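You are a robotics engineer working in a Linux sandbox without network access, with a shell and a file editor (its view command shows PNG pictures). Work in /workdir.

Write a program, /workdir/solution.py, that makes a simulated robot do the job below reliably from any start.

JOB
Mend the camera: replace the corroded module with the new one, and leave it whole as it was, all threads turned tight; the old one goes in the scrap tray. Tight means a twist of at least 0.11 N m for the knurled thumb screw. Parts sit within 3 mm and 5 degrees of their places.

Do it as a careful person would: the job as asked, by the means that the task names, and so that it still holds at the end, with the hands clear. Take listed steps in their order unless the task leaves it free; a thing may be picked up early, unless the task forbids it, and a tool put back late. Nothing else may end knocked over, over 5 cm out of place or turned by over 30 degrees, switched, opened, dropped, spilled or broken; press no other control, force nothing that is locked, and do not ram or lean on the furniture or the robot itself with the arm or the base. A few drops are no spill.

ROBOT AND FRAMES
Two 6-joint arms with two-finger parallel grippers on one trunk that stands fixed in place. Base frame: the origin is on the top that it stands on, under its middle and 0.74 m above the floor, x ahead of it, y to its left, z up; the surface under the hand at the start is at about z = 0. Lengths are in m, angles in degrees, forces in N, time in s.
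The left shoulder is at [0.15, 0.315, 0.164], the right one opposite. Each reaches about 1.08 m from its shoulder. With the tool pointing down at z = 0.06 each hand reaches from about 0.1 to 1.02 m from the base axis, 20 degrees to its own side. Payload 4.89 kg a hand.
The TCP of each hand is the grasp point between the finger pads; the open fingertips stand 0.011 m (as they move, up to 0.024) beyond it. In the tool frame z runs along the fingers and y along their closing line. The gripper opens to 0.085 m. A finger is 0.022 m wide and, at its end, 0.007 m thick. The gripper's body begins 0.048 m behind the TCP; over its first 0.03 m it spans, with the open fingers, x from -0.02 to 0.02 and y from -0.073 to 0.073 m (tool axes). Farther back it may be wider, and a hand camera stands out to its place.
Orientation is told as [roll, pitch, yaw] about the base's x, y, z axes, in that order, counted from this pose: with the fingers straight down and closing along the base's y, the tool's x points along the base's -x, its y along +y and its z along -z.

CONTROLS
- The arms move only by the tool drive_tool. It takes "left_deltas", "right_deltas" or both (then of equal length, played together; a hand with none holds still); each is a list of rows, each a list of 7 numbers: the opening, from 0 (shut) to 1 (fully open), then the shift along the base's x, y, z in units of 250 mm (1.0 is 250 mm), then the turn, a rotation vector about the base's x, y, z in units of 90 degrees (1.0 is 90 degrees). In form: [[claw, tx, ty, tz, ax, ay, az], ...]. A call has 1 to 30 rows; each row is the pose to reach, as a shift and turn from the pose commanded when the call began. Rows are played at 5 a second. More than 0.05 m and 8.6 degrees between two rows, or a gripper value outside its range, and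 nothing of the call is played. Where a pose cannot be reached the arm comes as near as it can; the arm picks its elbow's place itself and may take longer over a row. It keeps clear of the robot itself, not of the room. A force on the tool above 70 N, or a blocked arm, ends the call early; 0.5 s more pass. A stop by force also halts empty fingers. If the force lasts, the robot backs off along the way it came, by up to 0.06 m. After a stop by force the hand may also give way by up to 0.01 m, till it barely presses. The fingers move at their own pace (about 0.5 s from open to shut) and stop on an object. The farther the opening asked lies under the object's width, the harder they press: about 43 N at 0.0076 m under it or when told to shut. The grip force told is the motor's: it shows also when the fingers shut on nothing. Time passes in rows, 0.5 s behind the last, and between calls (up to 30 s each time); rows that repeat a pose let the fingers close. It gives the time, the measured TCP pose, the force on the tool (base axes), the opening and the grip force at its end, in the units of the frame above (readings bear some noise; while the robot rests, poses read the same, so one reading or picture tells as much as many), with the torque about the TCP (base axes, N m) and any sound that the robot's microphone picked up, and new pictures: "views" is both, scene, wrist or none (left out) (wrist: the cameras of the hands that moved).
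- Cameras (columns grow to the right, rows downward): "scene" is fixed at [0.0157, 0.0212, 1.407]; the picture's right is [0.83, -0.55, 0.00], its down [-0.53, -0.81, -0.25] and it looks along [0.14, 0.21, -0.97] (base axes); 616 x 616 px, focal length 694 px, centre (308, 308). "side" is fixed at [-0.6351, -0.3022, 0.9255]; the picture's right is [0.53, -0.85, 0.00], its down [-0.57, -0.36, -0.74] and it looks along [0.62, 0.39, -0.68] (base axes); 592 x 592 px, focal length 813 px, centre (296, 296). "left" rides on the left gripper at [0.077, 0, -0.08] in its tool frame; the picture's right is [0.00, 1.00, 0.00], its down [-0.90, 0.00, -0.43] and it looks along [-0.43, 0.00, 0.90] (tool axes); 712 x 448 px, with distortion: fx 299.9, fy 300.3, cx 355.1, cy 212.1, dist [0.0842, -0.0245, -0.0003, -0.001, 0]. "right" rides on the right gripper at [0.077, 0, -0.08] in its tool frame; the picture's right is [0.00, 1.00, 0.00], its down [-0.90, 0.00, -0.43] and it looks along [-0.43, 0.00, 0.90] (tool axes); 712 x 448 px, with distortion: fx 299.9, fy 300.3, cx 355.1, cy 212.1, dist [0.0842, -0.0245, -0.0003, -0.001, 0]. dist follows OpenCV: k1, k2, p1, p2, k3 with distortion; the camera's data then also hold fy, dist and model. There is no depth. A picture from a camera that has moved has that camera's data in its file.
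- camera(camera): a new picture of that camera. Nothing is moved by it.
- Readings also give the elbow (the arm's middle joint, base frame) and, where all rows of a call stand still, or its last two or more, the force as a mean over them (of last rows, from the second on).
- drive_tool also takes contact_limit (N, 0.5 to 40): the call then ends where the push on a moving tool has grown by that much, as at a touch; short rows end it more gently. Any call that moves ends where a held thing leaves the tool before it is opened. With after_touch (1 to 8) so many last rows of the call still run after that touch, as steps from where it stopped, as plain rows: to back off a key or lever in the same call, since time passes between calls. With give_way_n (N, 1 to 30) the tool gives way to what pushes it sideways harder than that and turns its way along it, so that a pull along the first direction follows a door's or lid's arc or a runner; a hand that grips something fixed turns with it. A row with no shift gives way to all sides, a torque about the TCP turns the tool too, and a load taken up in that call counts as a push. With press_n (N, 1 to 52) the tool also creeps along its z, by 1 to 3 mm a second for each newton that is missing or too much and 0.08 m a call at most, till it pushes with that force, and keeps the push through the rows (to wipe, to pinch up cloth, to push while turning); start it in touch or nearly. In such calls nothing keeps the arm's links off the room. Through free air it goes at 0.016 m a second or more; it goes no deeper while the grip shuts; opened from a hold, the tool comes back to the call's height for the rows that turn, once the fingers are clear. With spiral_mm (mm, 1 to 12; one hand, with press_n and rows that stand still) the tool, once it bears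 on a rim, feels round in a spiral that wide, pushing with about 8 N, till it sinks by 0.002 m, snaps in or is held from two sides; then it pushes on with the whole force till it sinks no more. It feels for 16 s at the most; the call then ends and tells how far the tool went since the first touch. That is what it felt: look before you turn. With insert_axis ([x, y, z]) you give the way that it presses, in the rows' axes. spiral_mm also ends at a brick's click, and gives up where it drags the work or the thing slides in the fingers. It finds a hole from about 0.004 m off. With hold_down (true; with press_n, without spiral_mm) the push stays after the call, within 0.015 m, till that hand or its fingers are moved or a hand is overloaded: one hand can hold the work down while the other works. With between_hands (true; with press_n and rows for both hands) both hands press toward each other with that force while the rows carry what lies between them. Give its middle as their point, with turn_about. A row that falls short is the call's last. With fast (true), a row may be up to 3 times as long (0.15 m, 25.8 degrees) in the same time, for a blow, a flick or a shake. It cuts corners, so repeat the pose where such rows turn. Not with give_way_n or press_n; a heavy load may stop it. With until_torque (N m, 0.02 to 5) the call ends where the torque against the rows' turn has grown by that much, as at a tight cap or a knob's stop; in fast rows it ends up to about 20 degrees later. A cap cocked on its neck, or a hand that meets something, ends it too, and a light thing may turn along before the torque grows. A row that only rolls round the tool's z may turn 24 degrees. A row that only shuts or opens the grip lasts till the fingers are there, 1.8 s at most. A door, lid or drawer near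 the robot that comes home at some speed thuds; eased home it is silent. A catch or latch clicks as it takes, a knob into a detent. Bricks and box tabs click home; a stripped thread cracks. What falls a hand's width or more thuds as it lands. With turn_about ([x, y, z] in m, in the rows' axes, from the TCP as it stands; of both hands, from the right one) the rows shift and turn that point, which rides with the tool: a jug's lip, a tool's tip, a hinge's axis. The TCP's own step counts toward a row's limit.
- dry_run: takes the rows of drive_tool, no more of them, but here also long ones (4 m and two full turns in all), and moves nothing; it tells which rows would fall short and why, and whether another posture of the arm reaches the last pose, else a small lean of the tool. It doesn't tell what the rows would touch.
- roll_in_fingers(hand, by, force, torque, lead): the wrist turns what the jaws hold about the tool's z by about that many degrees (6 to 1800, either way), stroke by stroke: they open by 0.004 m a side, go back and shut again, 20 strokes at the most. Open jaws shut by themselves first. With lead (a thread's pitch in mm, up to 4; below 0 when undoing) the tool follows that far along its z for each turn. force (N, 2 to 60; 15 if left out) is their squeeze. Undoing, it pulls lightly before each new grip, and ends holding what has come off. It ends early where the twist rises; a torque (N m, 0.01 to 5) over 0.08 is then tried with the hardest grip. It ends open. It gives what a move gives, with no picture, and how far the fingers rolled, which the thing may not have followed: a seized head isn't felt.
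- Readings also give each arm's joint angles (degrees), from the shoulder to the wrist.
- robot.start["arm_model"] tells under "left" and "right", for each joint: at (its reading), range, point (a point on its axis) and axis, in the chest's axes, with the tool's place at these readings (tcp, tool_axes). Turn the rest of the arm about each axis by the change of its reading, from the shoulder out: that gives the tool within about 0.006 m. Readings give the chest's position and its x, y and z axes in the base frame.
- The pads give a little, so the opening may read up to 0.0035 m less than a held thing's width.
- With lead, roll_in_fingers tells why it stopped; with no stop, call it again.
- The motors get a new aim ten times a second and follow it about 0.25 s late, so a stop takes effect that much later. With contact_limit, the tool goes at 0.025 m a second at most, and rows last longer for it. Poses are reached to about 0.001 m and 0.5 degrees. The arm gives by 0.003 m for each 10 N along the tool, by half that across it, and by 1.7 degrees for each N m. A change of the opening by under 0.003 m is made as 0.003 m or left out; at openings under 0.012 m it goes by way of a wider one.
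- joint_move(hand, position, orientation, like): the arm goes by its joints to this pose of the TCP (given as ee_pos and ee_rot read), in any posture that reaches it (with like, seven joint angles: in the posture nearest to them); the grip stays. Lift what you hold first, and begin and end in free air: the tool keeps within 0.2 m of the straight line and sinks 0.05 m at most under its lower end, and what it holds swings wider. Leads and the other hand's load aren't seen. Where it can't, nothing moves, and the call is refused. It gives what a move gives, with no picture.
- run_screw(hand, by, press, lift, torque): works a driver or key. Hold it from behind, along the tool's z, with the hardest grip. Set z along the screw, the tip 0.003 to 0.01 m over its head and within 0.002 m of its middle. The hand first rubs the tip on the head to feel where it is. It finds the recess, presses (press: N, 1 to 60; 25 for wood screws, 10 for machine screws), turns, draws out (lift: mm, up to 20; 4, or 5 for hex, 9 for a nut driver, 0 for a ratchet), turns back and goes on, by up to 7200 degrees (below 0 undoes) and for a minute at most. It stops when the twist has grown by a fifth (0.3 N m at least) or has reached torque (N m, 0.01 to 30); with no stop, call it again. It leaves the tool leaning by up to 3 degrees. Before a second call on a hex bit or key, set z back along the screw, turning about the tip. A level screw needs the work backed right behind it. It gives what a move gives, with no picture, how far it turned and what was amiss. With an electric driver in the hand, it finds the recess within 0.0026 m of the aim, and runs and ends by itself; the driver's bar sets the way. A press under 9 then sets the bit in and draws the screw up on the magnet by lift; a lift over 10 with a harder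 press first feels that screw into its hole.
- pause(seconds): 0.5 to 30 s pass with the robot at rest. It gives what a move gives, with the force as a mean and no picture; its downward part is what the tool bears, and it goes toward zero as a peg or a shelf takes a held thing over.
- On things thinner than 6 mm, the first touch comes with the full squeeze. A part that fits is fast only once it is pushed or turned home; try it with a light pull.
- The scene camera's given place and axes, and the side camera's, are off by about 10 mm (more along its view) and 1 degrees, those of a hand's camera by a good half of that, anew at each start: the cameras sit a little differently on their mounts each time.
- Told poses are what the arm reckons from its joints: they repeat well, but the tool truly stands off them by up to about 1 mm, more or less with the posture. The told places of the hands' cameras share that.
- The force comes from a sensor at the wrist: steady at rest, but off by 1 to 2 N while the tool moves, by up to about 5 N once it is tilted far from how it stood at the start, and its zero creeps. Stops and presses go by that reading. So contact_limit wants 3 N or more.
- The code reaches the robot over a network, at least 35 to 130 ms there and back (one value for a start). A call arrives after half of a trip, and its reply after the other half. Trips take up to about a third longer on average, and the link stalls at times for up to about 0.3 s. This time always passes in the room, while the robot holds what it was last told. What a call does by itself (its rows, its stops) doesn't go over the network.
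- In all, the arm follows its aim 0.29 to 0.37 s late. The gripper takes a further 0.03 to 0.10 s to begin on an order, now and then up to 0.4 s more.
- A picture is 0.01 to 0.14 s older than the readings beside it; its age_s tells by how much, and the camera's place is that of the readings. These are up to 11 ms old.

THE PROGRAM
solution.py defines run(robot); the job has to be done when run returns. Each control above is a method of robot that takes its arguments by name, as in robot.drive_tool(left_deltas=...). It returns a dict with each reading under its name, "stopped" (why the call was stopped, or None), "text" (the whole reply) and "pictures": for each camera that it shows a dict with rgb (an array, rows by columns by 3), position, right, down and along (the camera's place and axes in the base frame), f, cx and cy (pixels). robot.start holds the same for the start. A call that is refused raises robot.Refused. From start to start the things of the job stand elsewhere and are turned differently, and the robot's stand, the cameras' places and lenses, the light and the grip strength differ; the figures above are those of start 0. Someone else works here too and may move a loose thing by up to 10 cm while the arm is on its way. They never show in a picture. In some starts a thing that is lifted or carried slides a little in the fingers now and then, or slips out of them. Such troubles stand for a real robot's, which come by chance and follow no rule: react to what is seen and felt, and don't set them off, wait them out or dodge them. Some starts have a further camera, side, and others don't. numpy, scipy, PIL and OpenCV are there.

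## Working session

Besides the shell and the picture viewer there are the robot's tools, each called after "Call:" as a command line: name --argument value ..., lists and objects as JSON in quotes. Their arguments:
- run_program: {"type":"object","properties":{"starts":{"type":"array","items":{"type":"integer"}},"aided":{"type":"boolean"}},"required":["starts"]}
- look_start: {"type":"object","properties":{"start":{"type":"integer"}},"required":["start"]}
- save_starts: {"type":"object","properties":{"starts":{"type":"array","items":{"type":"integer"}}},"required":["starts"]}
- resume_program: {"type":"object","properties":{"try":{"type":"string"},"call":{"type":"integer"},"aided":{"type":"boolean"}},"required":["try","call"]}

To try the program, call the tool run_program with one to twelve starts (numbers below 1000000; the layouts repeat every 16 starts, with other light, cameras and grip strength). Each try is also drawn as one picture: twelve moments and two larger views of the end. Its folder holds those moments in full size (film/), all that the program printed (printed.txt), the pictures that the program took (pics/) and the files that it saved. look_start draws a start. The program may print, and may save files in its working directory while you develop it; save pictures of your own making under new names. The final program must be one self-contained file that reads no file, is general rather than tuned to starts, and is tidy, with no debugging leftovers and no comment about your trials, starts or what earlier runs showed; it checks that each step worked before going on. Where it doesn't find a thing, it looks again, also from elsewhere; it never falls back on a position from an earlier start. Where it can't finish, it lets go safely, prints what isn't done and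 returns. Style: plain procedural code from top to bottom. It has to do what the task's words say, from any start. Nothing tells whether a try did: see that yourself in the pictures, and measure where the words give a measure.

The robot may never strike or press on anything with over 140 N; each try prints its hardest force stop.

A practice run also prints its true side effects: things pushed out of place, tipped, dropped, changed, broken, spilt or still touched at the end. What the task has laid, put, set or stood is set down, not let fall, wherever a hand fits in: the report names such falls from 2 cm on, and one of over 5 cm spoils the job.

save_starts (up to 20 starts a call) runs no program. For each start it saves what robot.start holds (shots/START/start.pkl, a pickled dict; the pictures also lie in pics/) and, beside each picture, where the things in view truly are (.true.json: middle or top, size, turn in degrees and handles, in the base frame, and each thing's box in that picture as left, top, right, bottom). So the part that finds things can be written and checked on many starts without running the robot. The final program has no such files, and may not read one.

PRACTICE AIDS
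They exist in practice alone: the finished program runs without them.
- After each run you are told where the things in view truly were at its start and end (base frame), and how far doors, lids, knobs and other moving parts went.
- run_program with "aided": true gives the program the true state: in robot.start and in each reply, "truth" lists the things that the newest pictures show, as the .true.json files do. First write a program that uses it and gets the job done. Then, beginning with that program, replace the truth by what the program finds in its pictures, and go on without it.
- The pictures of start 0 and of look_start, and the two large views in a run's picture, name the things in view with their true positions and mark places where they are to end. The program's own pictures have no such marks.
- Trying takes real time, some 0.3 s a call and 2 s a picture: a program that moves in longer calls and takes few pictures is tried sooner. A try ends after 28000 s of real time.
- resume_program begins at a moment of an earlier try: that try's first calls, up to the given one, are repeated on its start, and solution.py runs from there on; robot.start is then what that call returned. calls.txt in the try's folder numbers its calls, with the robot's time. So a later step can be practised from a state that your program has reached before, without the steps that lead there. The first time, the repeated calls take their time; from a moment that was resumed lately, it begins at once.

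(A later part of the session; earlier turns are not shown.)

```bash
cd /workdir; cat dev/p2.py
```

```text
# ---------------------------------------------------------------- seeing

# Ranges of brightness, blueness and greenness (logarithms), counted from the table's colour.
RANGES = {'table': ((-1.3, 0.7), (-0.15, 0.3), (-0.15, 0.15)),
          'wood': ((-1.3, 1.2), (-1.4, -0.52), (-0.1, 0.4)),
          'white': ((-0.3, 3), (-0.58, -0.17), (-0.16, 0.16)),
          'dark': ((-4, -0.2), (-0.6, -0.17), (-0.2, 0.2)),
          'metal': ((-4, 3), (-0.55, -0.11), (-0.2, 0.2)),
          'green': ((-4, 3), (-0.7, 0.3), (0.17, 4)),
          'red': ((-4, 3), (-4, -0.5), (-4, -0.3)),
          'rust': ((-4, 1), (-4, -0.5), (-0.3, 0.4)),
          'hollow': None, 'any': None, None: None}
COLOURS = list(RANGES)
UNKNOWN = COLOURS.index(None)
FLAT, UPRIGHT, FREE = (0, 1, 5), (0, 1, 2, 5), (0, 1, 2, 3, 4, 5)
MAP_SIDE, MAP_CELL = 241, 0.005


def view_of(picture, camera):
    """A picture without its distortion, with how well each pixel suits each colour."""
    K = np.array([[picture['f'], 0, picture['cx']], [0, picture.get('fy', picture['f']), picture['cy']], [0, 0, 1]])
    height, width = picture['rgb'].shape[:2]
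    u, v = cv2.initUndistortRectifyMap(K, np.array(picture.get('dist', np.zeros(5)), float), None, K,
                                       (width, height), cv2.CV_32FC1)
    rgb = cv2.remap(picture['rgb'].astype(np.float32), u, v, cv2.INTER_LINEAR)
    red, green, blue = cv2.split(np.log(cv2.GaussianBlur(rgb, (0, 0), 0.7) + 8))
    traits = [(red + green + blue) / 3, blue - red, 2 * green - red - blue]
    table = (traits[1] > 0.17) & (traits[1] < 0.45) & (np.abs(traits[2]) < 0.12)
    normal = [np.median(trait[table]) for trait in traits] if table.mean() > 0.03 else (4.6, 0.29, 0)
    traits = [trait - middle for trait, middle in zip(traits, normal)]
    traits[1] -= np.clip((-0.7 - traits[0]) / 0.6, 0, 1) * np.maximum(traits[1] + 0.3, 0)  # near black counts as grey
    suits = np.zeros((len(COLOURS), height, width), np.float16)
    for k, colour in enumerate(COLOURS[:-3]):
        inside = [np.minimum(trait - low, high - trait) for trait, (low, high) in zip(traits, RANGES[colour])]
        suits[k] = np.clip(0.5 + np.minimum.reduce(inside) / 0.08, 0, 1)
    suits[COLOURS.index('hollow')] = np.maximum(suits[COLOURS.index('dark')], suits[COLOURS.index('green')])
    suits[COLOURS.index('any')] = 1 - suits[0]
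    told = np.eye(4)
    told[:3, :3] = Rotation.from_matrix(np.c_[picture['right'], picture['down'], picture['along']]).as_matrix()
    told[:3, 3] = picture['position']
    arms = [arm_balls(hand, joints_now(hand), S.reply[hand + '_gripper_width']) for hand in SIDES]
    return SimpleNamespace(camera=camera, told=told, K=K, rgb=rgb, suits=suits, arms=np.vstack(arms[0] + arms[1]),
                           blank=(u < 1) | (v < 1) | (u > width - 2) | (v > height - 2))


def eye(view):
    return view.told @ S.mount.get(view.camera, np.eye(4))


def pixels(view, points):
    """The pixels of points that are given in the camera's frame."""
    return (points / points[:, 2:]) @ view.K[:2].T


def at_height(view, pixel, z):
    camera = eye(view)
    ray = camera[:3, :3] @ inv(view.K) @ (*pixel, 1)
    return camera[:3, 3] + ray * (z - camera[2, 3]) / min(ray[2], -1e-3)


def hull(view, points):
    return cv2.convexHull(pixels(view, points).astype(np.float32))[:, 0]


def top_face(box, T):
    """The corners of the face that points up. The other faces of a metal box mirror the table."""
    return box.points[np.argsort(apply(T, box.points)[:, 2])[4:]]


def paint(view, solids, T, margin=None):
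    """Which solid shows at each pixel (-1: none), and the part of the picture that this covers."""
    to_camera = inv(eye(view)) @ T
    height, outlines = inv(to_camera)[2, 3], []
    for k in sorted(range(len(solids)), key=lambda k: -abs(solids[k].place[2, 3] - height)):
        points = apply(to_camera, solids[k].points)
        ahead = points[:, 2] > 0.02
        if not ahead.all():
            a, b = points[ahead][:, None], points[~ahead][None]
            cuts = a + (b - a) * (a[..., 2:] - 0.02) / (a[..., 2:] - b[..., 2:])
            points = np.vstack([points[ahead], cuts.reshape(-1, 3)])
        if len(points) and solids[k].colour == 'metal' and ahead.all():
            outlines.append((len(solids), hull(view, points)))
            outlines.append((k, hull(view, apply(to_camera, top_face(solids[k], T)))))
        elif len(points):
            outlines.append((k, hull(view, points)))
    low, high = np.zeros(2, int), np.array(view.blank.shape[::-1])
    if margin is not None and outlines:
        corners = np.vstack([outline for _, outline in outlines])
        low = np.clip(corners.min(0) - margin, 0, high - 1).astype(int)
        high = np.clip(corners.max(0) + margin + 1, low + 1, high).astype(int)
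    shown = np.full((high - low)[::-1], -1, np.int16)
    for k, outline in outlines:
        cv2.fillConvexPoly(shown, np.round((outline - low) * 16).astype(np.int32), k, shift=4)
    return shown, (slice(low[1], high[1]), slice(low[0], high[0]))


def colours_of(solids):
    return np.array([COLOURS.index(s.colour) for s in solids] + [UNKNOWN])


def backdrop(view, skip=()):
    """What the picture should show without the skipped things, and how well it does."""
    colour = np.full(view.blank.shape, UNKNOWN if 'table' in S.things else 0)
    names = [name for name in S.things if name not in (*skip, 'wall', 'unseen')]
    for name in sorted(names, key=lambda name: corners_of(name, S.things[name])[:, 2].max() - 0.02 * (name in MODULES)):
        shown, _ = paint(view, MODELS[name], S.things[name])
        colour = np.where(shown < 0, colour, colours_of(MODELS[name])[shown])
    hidden = view.blank.astype(np.uint8)
    centres = apply(inv(eye(view)), view.arms[:, :3])
    for centre, radius in zip(centres, view.arms[:, 3] + 0.002):
        if centre[2] > 1.3 * radius + 0.01:
            middle = tuple(int(x) for x in pixels(view, centre[None])[0])
            cv2.circle(hidden, middle, int(view.K[0, 0] * radius * norm(centre) / centre[2] ** 2) + 1, 1, -1)
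    colour[hidden > 0] = UNKNOWN
    known = colour != UNKNOWN
    usual = np.take_along_axis(view.suits, colour[None], 0)[0].astype(np.float32)
    return SimpleNamespace(view=view, colour=colour, hidden=hidden > 0, known=known, usual=usual,
                           strange=(1 - usual) * known)


def gain(back, solids, T):
    """How many more pixels are explained with the thing at T than without it."""
    shown, box = paint(back.view, solids, T, 0)
    step = 1 + int(np.sqrt(shown.size) / 110)
    box = tuple(slice(side.start, side.stop, step) for side in box)
    colour = colours_of(solids)[shown[::step, ::step]]
    own = np.take_along_axis(back.view.suits[(slice(None), *box)], colour[None], 0)[0]
    return ((own - back.usual[box]) * (back.known[box] & (colour != UNKNOWN))).sum() * step ** 2


def likeness(back, solids, T):
    """Near 1 where the thing shows at T in its colours, with nothing unexplained around it."""
    shown, box = paint(back.view, solids, T, 12)
    colour, covered = colours_of(solids)[shown], (shown >= 0).astype(np.uint8)
    seen = (colour != UNKNOWN) & back.known[box]
    if seen.sum() < max(30, 0.3 * (colour != UNKNOWN).sum()):
        return 0
    own = np.take_along_axis(back.view.suits[(slice(None), *box)], colour[None], 0)[0]
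    around = cv2.distanceTransform(1 - covered, cv2.DIST_L2, 3)
    around = (around > 1.5) & (around < np.clip(0.15 * np.sqrt(covered.sum()), 4, 12)) & back.known[box]
    corners = pixels(back.view, apply(inv(eye(back.view)) @ T, np.vstack([s.points for s in solids])))
    in_sight = ((corners > 0) & (corners < back.known.shape[::-1])).all(1).mean() * seen.sum() / (colour != UNKNOWN).sum()
    spill = back.strange[box][around].sum() / (around.sum() + 1)
    return (own[seen].astype(float).mean() - spill) * min(0.4 + in_sight, 1)


def stirred(T, free, amounts):
    """T, changed in its free directions: shifts in m, turns in radians."""
    change = np.zeros(6)
    change[list(free)] = amounts
    return nudged(T, change[:3], np.degrees(change[3:]))


def climb(backs, solids, T, free, step, rounds=4):
    """The pose near T that explains the most, sought in steps that get smaller."""
    size = max(np.abs(s.points).max() for s in solids)
    best = sum(gain(back, solids, T) for back in backs)
    for _ in range(rounds):
        moves = np.diag([step if axis < 3 else min(step / size, 0.3) for axis in free])
        for _ in range(12):
            before = best
            for move in (*moves, *-moves):
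                trial = stirred(T, free, move)
                value = sum(gain(back, solids, trial) for back in backs)
                if value > best:
                    best, T = value, trial
            if best == before:
                break
        step /= 2
    return best, T


def edge_marks(back, solids, T, reach):
    """Points on the thing's edges, with the pixel, the normal and the strength of the edge seen near each."""
    view, to_camera = back.view, inv(eye(back.view)) @ T
    shown, _ = paint(view, solids, T)
    points, normals, owners = [], [], []
    for k, s in enumerate(solids):
        edge = top_face(s, T) if s.colour == 'metal' else s.edge
        if edge is not None and apply(to_camera, edge)[:, 2].min() > 0.02:
            flat = pixels(view, apply(to_camera, edge))
            order = cv2.convexHull(flat.astype(np.float32), returnPoints=False)[:, 0]
            for a, b in zip(order, np.roll(order, -1)):
                run = flat[b] - flat[a]
                for share in np.arange(S.random.uniform(0, 3), min(norm(run), 2000), 3) / norm(run):
                    points.append(edge[a] + share * (edge[b] - edge[a]))
                    normals.append(np.array([run[1], -run[0]]) / norm(run))
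                    owners.append(k)
    points, normals = np.reshape(points, (-1, 3)), np.reshape(normals, (-1, 2))
    flat = pixels(view, apply(to_camera, points))
    size = np.array(shown.shape[::-1])
    inner, outer = (np.clip(np.round(flat + k * normals), 0, size - 1).astype(int).T[::-1] for k in (-1.5, reach))
    keep = (shown[tuple(inner)] == owners) & ~back.hidden[tuple(inner)] & ~back.hidden[tuple(outer)]
    keep &= ((flat > reach + 2) & (flat < size - reach - 3)).all(1)
    points, normals, flat = points[keep], normals[keep], flat[keep]
    if not keep.any():
        return points, flat, normals, np.zeros(0)
    offsets = np.arange(-reach - 1, reach + 1.1, 0.5)
    line = flat[:, None] + offsets[:, None] * normals[:, None]
    profile = sum(cv2.remap(view.rgb, (line + k * normals[:, None, ::-1] * (1, -1)).astype(np.float32), None,
                            cv2.INTER_CUBIC) for k in (-1, 0, 1)) / 3
    slope = norm(profile[:, 2:] - profile[:, :-2], axis=2)
    peak = 1 + (slope * np.exp(-0.5 * (offsets[1:-1] / reach) ** 2))[:, 1:-1].argmax(1)
    left, top, right = (slope[np.arange(len(peak)), peak + k] for k in (-1, 0, 1))
    offset = offsets[1 + peak] + np.clip(0.25 * (right - left) / np.maximum(2 * top - left - right, 1e-3), -0.5, 0.5)
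    return points, flat + offset[:, None] * normals, normals, np.clip(top / 10 - 0.3, 0, 1)


def refine(backs, solids, T, free, guesses=None, reaches=(4, 2.5, 2)):
    """Fit the thing's edges; gives its pose and the share of them that fit.

    With guesses, one rough pose for each picture, the camera's seat on its mount is fitted too.
    """
    camera, share = backs[0].view.camera, 0
    for turn, reach in enumerate(reaches):
        starts = guesses if guesses and turn == 0 else [T] * len(backs)
        marks = [edge_marks(back, solids, start, reach) for back, start in zip(backs, starts)]
        strengths = np.concatenate([mark[3] for mark in marks])
        if strengths.sum() < 12:
            return T, 0
        mount = S.mount.get(camera, np.eye(4))

        def misses(x):
            thing = stirred(T, free, x[:len(free)])
            fixed = stirred(mount, FREE, x[len(free):]) if guesses else mount
            return np.concatenate([
                ((pixels(back.view, apply(inv(back.view.told @ fixed) @ thing, points)) - flat) * normals).sum(1)
                for back, (points, flat, normals, _) in zip(backs, marks)])

        x = np.zeros(len(free) + (6 if guesses else 0))
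        for scale in (30, 2, 0.6) if guesses else (1.5, 0.6):
            x = least_squares(lambda x: np.r_[misses(x) * strengths, 20 * x], x, loss='cauchy', f_scale=scale,
                              x_scale=0.001, max_nfev=25).x
        share = (strengths * (np.abs(misses(x)) < 1.2)).sum() / len(strengths)
        T = stirred(T, free, x[:len(free)])
        if guesses:
            S.mount[camera] = stirred(mount, FREE, x[len(free):])
    return T, share


def detect(back, solids, rests, turns, most=4):
    """Where a thing may rest on the table, as (likeness, pose), the likeliest first."""
    view = back.view
    own = view.suits[[k for k in colours_of(solids) if k != UNKNOWN]].max(0)
    mask = cv2.morphologyEx((own * back.strange > 0.5).astype(np.uint8), cv2.MORPH_CLOSE, np.ones((3, 3)))
    _, _, stats, middles = cv2.connectedComponentsWithStats(cv2.morphologyEx(mask, cv2.MORPH_OPEN, np.ones((3, 3))))
    seeds = []
    for area, middle in zip(stats[1:, cv2.CC_STAT_AREA], middles[1:]):
        starts = []
        for rest in rests:
            points = apply(rest, np.vstack([s.points for s in solids]))
            centre = (points.min(0) + points.max(0)) / 2
            place = at_height(view, middle, centre[2])
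            starts += [pose(place * (1, 1, 0), turn) @ nudged(rest, -centre * (1, 1, 0)) for turn in turns]
        whole = (paint(view, solids, starts[0], 0)[0] >= 0).sum()
        if norm(place[:2]) < 1.2 and whole > 60 and 0.12 < area / whole < 4:
            values = [gain(back, solids, T) for T in starts]
            seeds.append((max(values) / whole, [starts[k] for k in np.argsort(values)[::-1][:5]]))
    step, found = 0.2 * max(np.abs(s.points).max() for s in solids), []
    for _, starts in sorted(seeds, key=lambda seed: -seed[0])[:most]:
        _, T = max((climb([back], solids, T, FLAT, step, 2) for T in starts), key=lambda result: result[0])
        _, T = climb([back], solids, T, FLAT, step / 2, 5)
        found.append((likeness(back, solids, T), T))
    return sorted(found, key=lambda entry: -entry[0])


def gathered(backs, solids, point, most=3):
    """The places near this point where the pictures agree on something unexplained in the thing's colours."""
    steps = np.arange(-0.12, 0.121, 0.006)
    grid = np.stack(np.meshgrid(point[0] + steps, point[1] + steps, np.arange(0.005, 0.09, 0.008)), -1).reshape(-1, 3)
    size, votes = np.median(np.ptp(np.vstack([s.points for s in solids]), axis=0)), np.zeros(len(grid))
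    for back in backs:
        own = back.view.suits[[k for k in colours_of(solids) if k != UNKNOWN]].max(0) * (1 - back.usual) * back.known
        camera = inv(eye(back.view))
        own = cv2.GaussianBlur(own.astype(np.float32), (0, 0), 0.35 * size * back.view.K[0, 0] / apply(camera, point)[2])
        spots = np.clip(np.round(pixels(back.view, apply(camera, grid))), 0, np.array(own.shape[::-1]) - 1).astype(int)
        votes += np.sqrt(own[spots[:, 1], spots[:, 0]])
    places = []
    while len(places) < most and votes.max() > 0.25 * len(backs):
        places.append(grid[votes.argmax()])
        votes[norm(grid - places[-1], axis=1) < 0.8 * size] = 0
    return places


def fit_freely(backs, solids, starts):
    """The pose that explains the pictures best, from the best of these starts, and how surely (0 to 1)."""
    starts = sorted(starts, key=lambda T: -sum(gain(back, solids, T) for back in backs))[:6]
    found = []
    for _, T in sorted((climb(backs, solids, T, FREE, 0.006, 2) for T in starts), key=lambda result: -result[0])[:3]:
        _, T = climb(backs, solids, T, FREE, 0.002, 2)
        found.append(judged(backs, solids, T))
    return max(found, key=lambda entry: entry[0])


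def judged(backs, solids, T):
    T, share = refine(backs, solids, T, FREE, reaches=(6, 3, 2))
    return (share + np.median([likeness(back, solids, T) for back in backs])) / 2 - 0.3 * (T[2, 2] < -0.7), T


def map_points():
    """The cells of the map of the table, which is centred under the robot."""
    steps = (np.arange(MAP_SIDE) - MAP_SIDE // 2) * MAP_CELL
    x, y = np.meshgrid(steps, steps, indexing='ij')
    return np.c_[x.ravel(), y.ravel(), np.zeros(x.size)] + S.map_centre


def update_map(back):
    """Note which cells of the table this picture shows bare (1) or covered by something unknown (-1)."""
    points = apply(inv(eye(back.view)), map_points())
    flat = np.round(pixels(back.view, points)).astype(int)
    cells = np.flatnonzero((points[:, 2] > 0.05) & ((flat >= 0) & (flat < back.known.shape[::-1])).all(1))
    spots = flat[cells, 1], flat[cells, 0]
    table = cv2.erode((back.colour == 0).astype(np.uint8), np.ones((9, 9)))[spots] > 0
    S.map[cells[table]] = np.where(cv2.blur(back.usual, (3, 3))[spots][table] > 0.4, 1, -1)
```

```bash
cd /workdir; sed -n 1,480p dev/p3.py
```

```text
# ---------------------------------------------------------------- moving

STILL = (0, 0, 0)


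def play(steps, **options):
    """Drive the working hand by steps (opening, shift, turn). True if it went all the way."""
    hand = S.hand
    rows = [[float(x) for x in (width / OPEN, *np.divide(shift, 0.25), *np.divide(turn, 90))]
            for width, shift, turn in steps]
    S.reply = S.robot.drive_tool(**{hand + '_deltas': rows}, **options)
    whole = not S.reply['stopped'] and 'out of reach' not in S.reply['text']
    S.caution = min(S.caution + 0.004 * ('would meet' in S.reply['text']), 0.008)
    S.width[hand] = steps[-1][0]
    S.aim[hand] = nudged(S.aim[hand], *steps[-1][1:]) if whole and 'press_n' not in options else measured(hand)
    if S.held and opening() < S.held.width - 0.004:
        name, S.last_seen[S.held.name] = S.held.name, held_pose()
        S.held = None
        raise Trouble('the %s slipped out of the fingers' % name)
    return whole


def opening():
    return S.reply[S.hand + '_gripper_width']


def held_pose():
    return measured(S.hand) @ S.held.in_tool


def force():
    return np.array(S.reply[S.hand + '_force'])


def set_fingers(width):
    play([(width, STILL, STILL)] * 3)


def follow(poses, width=None, **options):
    """Drive through these poses, one to a row."""
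    width = S.width[S.hand] if width is None else width
    poses = list(poses) + [poses[-1]]
    while poses:
        steps = []
        while poses and len(steps) < 30 and (not steps or norm(steps[-1][2]) < 110):
            steps.append((width, *difference(S.aim[S.hand], poses.pop(0))))
        if not play(steps, **options):
            return False
    return True


def straight(T, step=0.02, **options):
    start = S.aim[S.hand]
    shift, turn = difference(start, T)
    count = int(max(norm(shift) / step, norm(turn) / 6)) + 1
    return follow([nudged(start, shift * k / count, turn * k / count) for k in range(1, count + 1)], **options)


def shift_by(shift, step=0.02, **options):
    return straight(nudged(S.aim[S.hand], shift), step, **options)


def resync():
    """Take out half of what the hand, hanging free, stands off from its aim."""
    shift, turn = difference(S.aim[S.hand], measured(S.hand))
    S.aim[S.hand] = nudged(S.aim[S.hand], shift / 2, turn / 2)


def go(T, width=None):
    """Bring the working hand to T by a clear way."""
    hand = S.hand
    width = S.width[hand] if width is None else width
    end = inverse(hand, T)
    if end is None:
        raise Trouble('a pose is out of the reach of the %s arm' % hand)
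    resync()
    load = carried(S.held.name, S.held.in_tool) if S.held else ()
    stops = route(hand, joints_now(hand), end, S.held.width if S.held else max(width, opening()), load)
    for start, stop in zip(stops, stops[1:]):
        way, poses = [forward(hand, joints)[0] for joints in between(hand, start, stop)], [S.aim[hand]]
        for this, ahead in zip(way, way[1:] + [None]):
            if ahead is None or not close(poses[-1], ahead, 0.036, 7):
                poses.append(this)
        if not follow(poses[1:], width):
            raise Trouble('the %s arm was held up on its way' % hand)
        resync()


def take_over(hand):
    """Make this the working hand; the other one gets out of its way."""
    if hand != S.hand:
        go(forward(S.hand, S.parked[S.hand])[0])
        S.hand = hand
    if hand not in S.mount:
        survey_board()
    move_board(S.boards[hand])


def plan_parking(hand):
    """A pose high up in which this arm leaves the board to the other one."""
    column = balls_along(S.things['board'][:3, 3], S.things['board'][:3, 3] + 0.6 * UP, 0.05)
    places = [pose(S.base[hand] + apply(pose(yaw=a), (0.35, 0, 0.3)), a) @ FINGERS_DOWN for a in range(0, 360, 20)]
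    options = []
    for cost, T in [(0, measured(hand))] + [(3 - 2 * norm(T[:3, 3] - S.base[other(hand)]), T) for T in places]:
        joints = inverse(hand, T)
        if joints is not None:
            room = [apart(balls, column) for balls in arm_balls(hand, joints, OPEN)[2:]]
            options.append((cost - 20 * (min(min(room), 0.2) + min(room[-1], 0.2)), [(T, OPEN, ())], joints))
    joints = choose(options, hands=[hand])[1]
    return joints_now(hand) if joints is None else joints


# ---------------------------------------------------------------- looking

LYING = [pose((0, 0, 0.015), pitch=90), pose((0, 0, 0.015), pitch=90) @ pose(yaw=90)]
RESTS = {name: LYING + [pose((0, 0, 0.021))] for name in MODULES}
RESTS['shroud'] = [np.eye(4), pose((0, 0, 0.025), pitch=90)]
SURE = 0.55


def photo(camera=None):
    camera = camera or S.hand
    return view_of(S.robot.camera(camera=camera)['pictures'][camera], camera)


def look_at(point, distance, yaw=None, unlike=()):
    """A picture of this point by the working hand: from about that yaw, or from another side than those pictures.

    None if the hand can't get there.
    """
    sight_line = [balls_along((0.077, 0, -0.08), (0.012, 0, distance - 0.05), 0.008)]
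    options = []
    for turn in range(0, 360, 15):
        for pitch, roll in ((0, 0), (20, 0), (-20, 0), (0, 20), (0, -20), (40, 0), (-40, 0)):
            T = backed(pose(point, turn, pitch, roll) @ FINGERS_DOWN, distance)
            cost = (abs(pitch) + abs(roll)) / 40 + (0 if yaw is None else abs(wrapped(turn - yaw)) / 25)
            cost += sum(max(3 - 14 * norm(apply(T, sight_line[0][0, :3]) - view.told[:3, 3]), 0) for view in unlike)
            options.append((cost, [(T, OPEN, sight_line)], T))
    _, T = choose(options, skip=('cover', 'shroud', 'tray'), hands=[S.hand], most=30)
    if T is None:
        return None
    go(T, OPEN)
    return photo()


def move_board(T):
    """Put the board at T, with all that belongs to it."""
    for name in [name for name in SEATS if seated(name)]:
        S.things[name] = T @ inv(S.things['board']) @ S.things[name]
    for name in ('table', 'wall', 'fittings', 'unseen', 'board'):
        if name in S.things:
            S.things[name] = T


def assembly():
    """The names and the solids of the board and of the parts that sit on it."""
    names = ['board'] + [name for name in SEATS if seated(name)]
    return names, [s for name in names for s in placed(MODELS[name], inv(S.things['board']) @ S.things[name])]


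def survey_board():
    """Measure the board and how the working hand's camera sits, from high up and then from nearby."""
    views = []
    for distance, yaws in ((0.34, (0, 120, 240)), (0.15, (270, 180, 90, 0))):
        for k, yaw in enumerate(yaws):
            point = apply(S.things['board'], (SCREWS[k % 2], 0, 0.02))
            views.append(look_at(point, distance, yaw_of(S.things['board']) + yaw))
        views = [view for view in views if view is not None]
        names, solids = assembly()
        backs, guesses = [], []
        for view in views:
            back = backdrop(view, names)
            _, T = climb([back], solids, S.things['board'], UPRIGHT, 0.004 if S.hand in S.mount else 0.016, 6)
            if likeness(back, solids, T) > SURE:
                backs.append(back)
                guesses.append(T)
        T, share = refine(backs, solids, S.things['board'], FLAT, guesses) if len(backs) > 1 else (None, 0)
        if share < 0.4:
            S.mount.pop(S.hand, None)
            raise Trouble('the camera on its board could not be made out')
        move_board(T)
        if 'unseen' in S.things:
            survey_table(views)
    S.boards[S.hand] = S.things['board']
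    for view in views:
        update_map(backdrop(view))


def facing(views, T):
    """T or T turned end for end, whichever suits the fittings beside the board."""
    backs = [backdrop(view, ('fittings',)) for view in views]
    return max((T, T @ pose(yaw=180)), key=lambda T: sum(gain(back, MODELS['fittings'], T) for back in backs))


def survey_table(views):
    """Find the leaflet, the tray and the new module, as far as these pictures show them."""
    move_board(facing(views, S.things['board']))
    backs, solids = [backdrop(view, ('leaflet',)) for view in views], MODELS['leaflet']
    turns = yaw_of(S.things['board']) + np.array([-25, 0, 25])
    found = [climb(backs, solids, T, FLAT, 0.02, 4) for back in backs for _, T in detect(back, solids, [np.eye(4)], turns, 1)]
    if found:
        T = max(found, key=lambda result: result[0])[1]
        if max(likeness(back, solids, T) for back in backs) > 0.4:
            S.things['leaflet'] = T
            del S.things['unseen']
    for name in ('tray', 'new module'):
        found = [entry for view in views for entry in sightings(name, backdrop(view, (name,)), SURE)]
        if found:
            S.things[name] = max(found, key=lambda entry: entry[0])[1]


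def board_guesses():
    """Where the board may be: by the pictures of the start, then by looking round with each hand."""
    solids = MODELS['board'] + placed(MODELS['cover'], pose((0, 0, SEATS['cover'])))
    for attempt in range(9):
        S.things = {'stand': np.eye(4)}
        if attempt == 0:
            views = S.first_views
        else:
            S.hand = list(SIDES)[attempt % 2]
            heading = -SIDES[S.hand] * 40 * (attempt // 2)
            go(pose(S.base[S.hand] + apply(pose(yaw=heading), (0.35, 0, 0.28)), heading) @ FINGERS_DOWN, OPEN)
            views = [photo(), photo('scene')]
        found = [entry for view in views for entry in detect(backdrop(view), solids, [np.eye(4)], range(0, 180, 30))]
        if found and max(entry[0] for entry in found) > SURE:
            yield facing(views, max(found, key=lambda entry: entry[0])[1])


def find_bench():
    for hand in SIDES:
        S.hand = hand
        shift_by(max(0.44 - S.aim[hand][2, 3], 0) * UP, 0.035)
        S.parked[hand] = joints_now(hand)
    for T in board_guesses():
        S.things.update({name: T for name in ('table', 'wall', 'board', 'fittings', 'unseen')})
        S.things.update({name: seat(name) for name in SEATS if name != 'new module'})
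        S.hands = sorted(SIDES, key=lambda hand: norm(S.base[hand] - T[:3, 3]))
        S.hand, S.map_centre, S.map = S.hands[0], T[:3, 3], np.zeros(MAP_SIDE ** 2, int)
        try:
            survey_board()
        except Trouble as trouble:
            print('Looking again:', trouble)
            continue
        near, far = S.hands
        S.parked[near] = joints_now(near)
        S.parked[far] = plan_parking(far)
        S.parked[near] = plan_parking(near)
        if np.abs(S.parked[far] - joints_now(far)).max() > 3:
            S.hand = far
            take_over(near)
        return
    raise Trouble('the camera was not found')


def fitted(name, back, T, step):
    """The likeness and the pose of a thing that is roughly at T."""
    free = FLAT[:2] if name in ROUND and abs(T[2, 2]) > 0.99 else FLAT
    _, T = climb([back], MODELS[name], T, free, step)
    T, _ = refine([back], MODELS[name], T, free)
    return likeness(back, MODELS[name], T), T


def sightings(name, back, least):
    """Where this picture shows the thing resting on the table, with at least that likeness, as (likeness, pose)."""
    turns = [0] if name == 'ring' else range(0, 360 if name in RESTS else 180, 20)
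    room = surroundings(S.hand, (name, 'table', 'unseen'))
    found = [fitted(name, back, T, 0.002) for like, T in
             detect(back, MODELS[name], RESTS.get(name, [np.eye(4)]), turns) if like > least - 0.15]
    return [(like, T) for like, T in found
            if like > least and distances(room, np.array([[*T[:2, 3], 0.006, 0]])).min() > -0.003]


def resting(name, T, place, turns):
    """Poses of the thing as it is at T, but level, standing on this place and turned by these angles."""
    upward = T[2, :3] * (np.abs(T[2, :3]) == np.abs(T[2, :3]).max())
    if name in ROUND:
        upward = T[2, :3] * ((0, 0, 1) if abs(T[2, 2]) > 0.7 else (1, 1, 0))
    tilt = np.cross(T[:3, :3] @ upward / norm(upward), UP)
    level = nudged(T, -T[:3, 3], np.degrees(np.arcsin(norm(tilt))) * tilt / max(norm(tilt), 1e-9))
    level[2, 3] -= corners_of(name, level)[:, 2].min()
    return [pose(place, turn) @ level for turn in turns]


def levelled(name, T):
    return resting(name, T, T[:3, 3] * (1, 1, 0), [0])[0]


def note(name, T):
    """Note that the thing is at T. Of the ways round that look alike, it is taken to have turned the least."""
    before = S.things.get(name, S.last_seen.get(name, T))
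    alike = [T @ pose(yaw=turn) for turn in range(0, 360, 2 if name in ROUND else 180)]
    S.things[name] = min(alike, key=lambda T: norm(difference(before, T)[1]))


def sight(name, view):
    """Note where this picture shows the thing: where it is expected, or else anywhere. True if it does."""
    back = backdrop(view, (name,))
    like, T = fitted(name, back, S.things[name], 0.003)
    if like < SURE + 0.1:
        like, T = max([(like, T)] + sightings(name, back, SURE + 0.1), key=lambda entry: entry[0])
    if like < SURE:
        return False
    note(name, T)
    update_map(backdrop(view))
    return True


def lose(name):
    if name in S.things:
        S.last_seen[name] = S.things.pop(name)


def attitudes(name):
    """Ways in which a thing may have come to lie."""
    if name in ('cover', 'tray'):
        return [pose(yaw=turn) for turn in range(0, 180, 15)]
    return [pose(yaw=turn, pitch=tilt) @ pose(yaw=spin) for tilt in (0, 30, 60, 90, 120)
            for turn in range(0, 360 if tilt else 1, 30) for spin in range(0, 1 if name in ROUND else 180, 45)]


def borne(name, T):
    """True if a thing at T would neither float nor stick in another one. The base has a well at its middle."""
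    corners = corners_of(name, T)
    gap = distances(surroundings(S.hand, ('unseen',)), np.c_[corners, np.zeros(len(corners))]).min()
    return -0.006 < gap < 0.014 or norm((T - seat('cover'))[:2, 3]) < 0.035 and 0.02 < T[2, 3] < 0.08


def locate(name, views, point):
    """How surely, and where, these pictures show a thing that lies anyhow near this point."""
    backs = [backdrop(view) for view in views]
    for back in backs:
        back.usual[~back.known], back.known = 0.6, ~back.hidden
    coloured = np.vstack([s.points for s in MODELS[name] if s.colour])
    middle = pose((coloured.min(0) + coloured.max(0)) / 2)
    solids = placed(MODELS[name], inv(middle))
    found = [fit_freely(backs, solids, [nudged(T, place) for T in attitudes(name)])
             for place in gathered(backs, solids, point)]
    if name in SEATS and norm((seat(name)[:3, 3] - point)[:2]) < 0.1:
        found += [judged(backs, solids, seat(name) @ middle), fit_freely(backs, solids, [seat(name) @ middle])]
    found = [(sure, T @ inv(middle)) for sure, T in found]
    return max([(sure, T) for sure, T in found if borne(name, T)], key=lambda entry: entry[0], default=(0, None))


def examine(name, point):
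    """Look at this place from three sides, and note how the thing lies there. True if it is there."""
    for _ in range(2):
        point, views = np.array([*point[:2], 0.03]), []
        for _ in range(3):
            views += filter(None, [look_at(point, 0.13, unlike=views)])
        sure, T = locate(name, views, point) if len(views) > 1 else (0, None)
        if sure < SURE - 0.15 or norm((T[:3, 3] - point)[:2]) < 0.05:
            break
        point = T[:3, 3]
    if sure < SURE:
        return False
    rests = [levelled(name, T)]
    if name in SEATS:
        turn = yaw_of(inv(seat(name)) @ T)
        rests.append(seat(name) @ pose(yaw=turn if name in ROUND else 180 * round(turn / 180)))
    note(name, next((rest for rest in rests if close(rest, T, 0.0025, 6 if name in MODULES else 2.5)), T))
    return True


def search(name):
    """Look for a thing: where it was last, where the scene camera suggests, then all over the table."""
    lose(name)
    take_over(S.hands[0])
    last = S.last_seen.get(name, S.things['board'])[:3, 3] * (1, 1, 0)
    if name in S.last_seen and examine(name, last):
        return
    hints = [T[:3, 3] for _, T in sightings(name, backdrop(photo('scene')), SURE)]
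    grid = [apply(S.things['board'], (x, y, 0))
            for x in np.arange(-0.48, 0.5, 0.16) for y in np.arange(-0.21, 0.4, 0.16)]
    for point in hints + sorted(grid, key=lambda point: norm(point - last)):
        view = look_at(point, 0.24)
        found = [] if view is None else sightings(name, backdrop(view), SURE - 0.2)
        if found and examine(name, max(found, key=lambda entry: entry[0])[1][:3, 3]):
            return
    raise Trouble('the %s was not found' % name)


def look_again(name):
    """Make sure of where a thing is, by a look from nearby."""
    before = S.things.get(name)
    view = None if before is None else look_at(before[:3, 3], 0.17)
    if before is None or (view is not None and not (sight(name, view) and close(before, S.things[name], 0.02, 30))):
        search(name)


# ---------------------------------------------------------------- the thumb screws

HEAD, HEAD_HEIGHT, PITCH, THREAD = 0.016, 0.0695, 0.0007, 6.3 * 360
LOOSE, FIRM = HEAD + 0.011, HEAD - 0.009
TIGHT = 0.17


def swing_round(point):
    """A hand that can turn a screw at this point, and the widest run of poses for it, anticlockwise."""
    for least in (11, 5):
        for hand in S.hands:
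            room, runs, before = surroundings(hand, ('cover',)), [[]], None
            for yaw in range(0, 720, 12):
                T = pose(point, yaw) @ FINGERS_DOWN
                if crowding(room, hand, T, LOOSE) == np.inf:
                    runs.append([])
                    continue
                wrist = inverse(hand, T)[5]
                if runs[-1] and abs(wrist - before) > 20:
                    runs.append([])
                runs[-1].append(T)
                before = wrist
            run = max(runs, key=len)
            if len(run) >= least:
                spare = max(len(run) - 25, 0)
                return hand, run[spare // 2:][:25]
    raise Trouble('a thumb screw is out of reach')


def reach_screw(x):
    """Put the open fingers round this screw's head. Gives the poses between which the hand may turn."""
    point = apply(S.things['board'], (x, 0, HEAD_HEIGHT + PITCH * min(S.undone[x], THREAD) / 360))
    take_over(swing_round(point)[0])
    point[:2] = apply(S.things['board'], (x, 0, 0))[:2]
    hand, run = swing_round(point)
    _, entry = choose([(0, [(backed(T, 0.055), LOOSE, ())], k) for k, T in enumerate(run)], hands=[hand])
    if entry is None or hand != S.hand:
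        raise Trouble('a thumb screw is out of reach')
    go(backed(run[entry], 0.055), LOOSE)
    if not (straight(backed(run[entry], 0.025)) and straight(run[entry], 0.004, contact_limit=8)):
        raise Trouble('the fingers do not fit round a thumb screw')
    return SimpleNamespace(x=x, first=run[0], span=12 * (len(run) - 1), at=12 * entry)


def roll(screw, to, width, rise=0, **options):
    """Turn the hand about the screw to this angle within its run. True if it got there."""
    start, by = S.aim[S.hand], to - screw.at
    shift = screw.first[:3, 3] - start[:3, 3]
    shift[2] = HEAD_HEIGHT + PITCH * np.clip(S.undone[screw.x] + by * (width == FIRM), 0, THREAD) / 360 + rise - start[2, 3]
    count = int(abs(by) / 23.5) + 1
    steps = [(width, STILL, STILL)] * 2 + [(width, shift * k / count, UP * by * k / count) for k in range(1, count + 1)]
    whole = play(steps, **options)
    now = to if whole else screw.at + by / 2 + wrapped(yaw_of(S.aim[S.hand]) - yaw_of(start) - by / 2)
    if width == FIRM:
        if abs(opening() - HEAD) > 0.003:
            raise Trouble('the fingers missed a thumb screw')
        S.undone[screw.x] += now - screw.at
    screw.at = now
    return whole


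def leave_screw():
    set_fingers(LOOSE)
    shift_by(0.055 * UP)


def feel_screw(screw):
    """Pinch the head from two sides, which tells more exactly than pictures where the board is."""
    for at in (screw.at, 0 if screw.at > screw.span / 2 else screw.span):
        at = screw.at + np.clip(at - screw.at, -90, 90)
        if not (roll(screw, at, LOOSE) and roll(screw, at, FIRM)):
            raise Trouble('the hand is held up at a thumb screw')
        tool = measured(S.hand)
        screw.first = nudged(screw.first, tool[:3, 1] * (tool[:3, 1] @ (tool - screw.first)[:3, 3]) * (1, 1, 0))
    S.felt[S.hand, screw.x] = screw.first[:3, 3] * (1, 1, 0)
    first, second = (S.felt.get((S.hand, x)) for x in SCREWS)
    board = S.things['board']
    if first is not None and second is not None:
        board = pose(yaw=np.degrees(np.arctan2(*(second - first)[1::-1])))
    S.boards[S.hand] = nudged(board, S.felt[S.hand, screw.x] - apply(board, (screw.x, 0, 0)))
    move_board(S.boards[S.hand])


def undo_screw(x):
    """Turn a thumb screw off its thread, and leave it hanging in the cover."""
    screw = reach_screw(x)
    if not S.undone[x]:
        feel_screw(screw)
    for extra in range(0, 1801, 360):
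```

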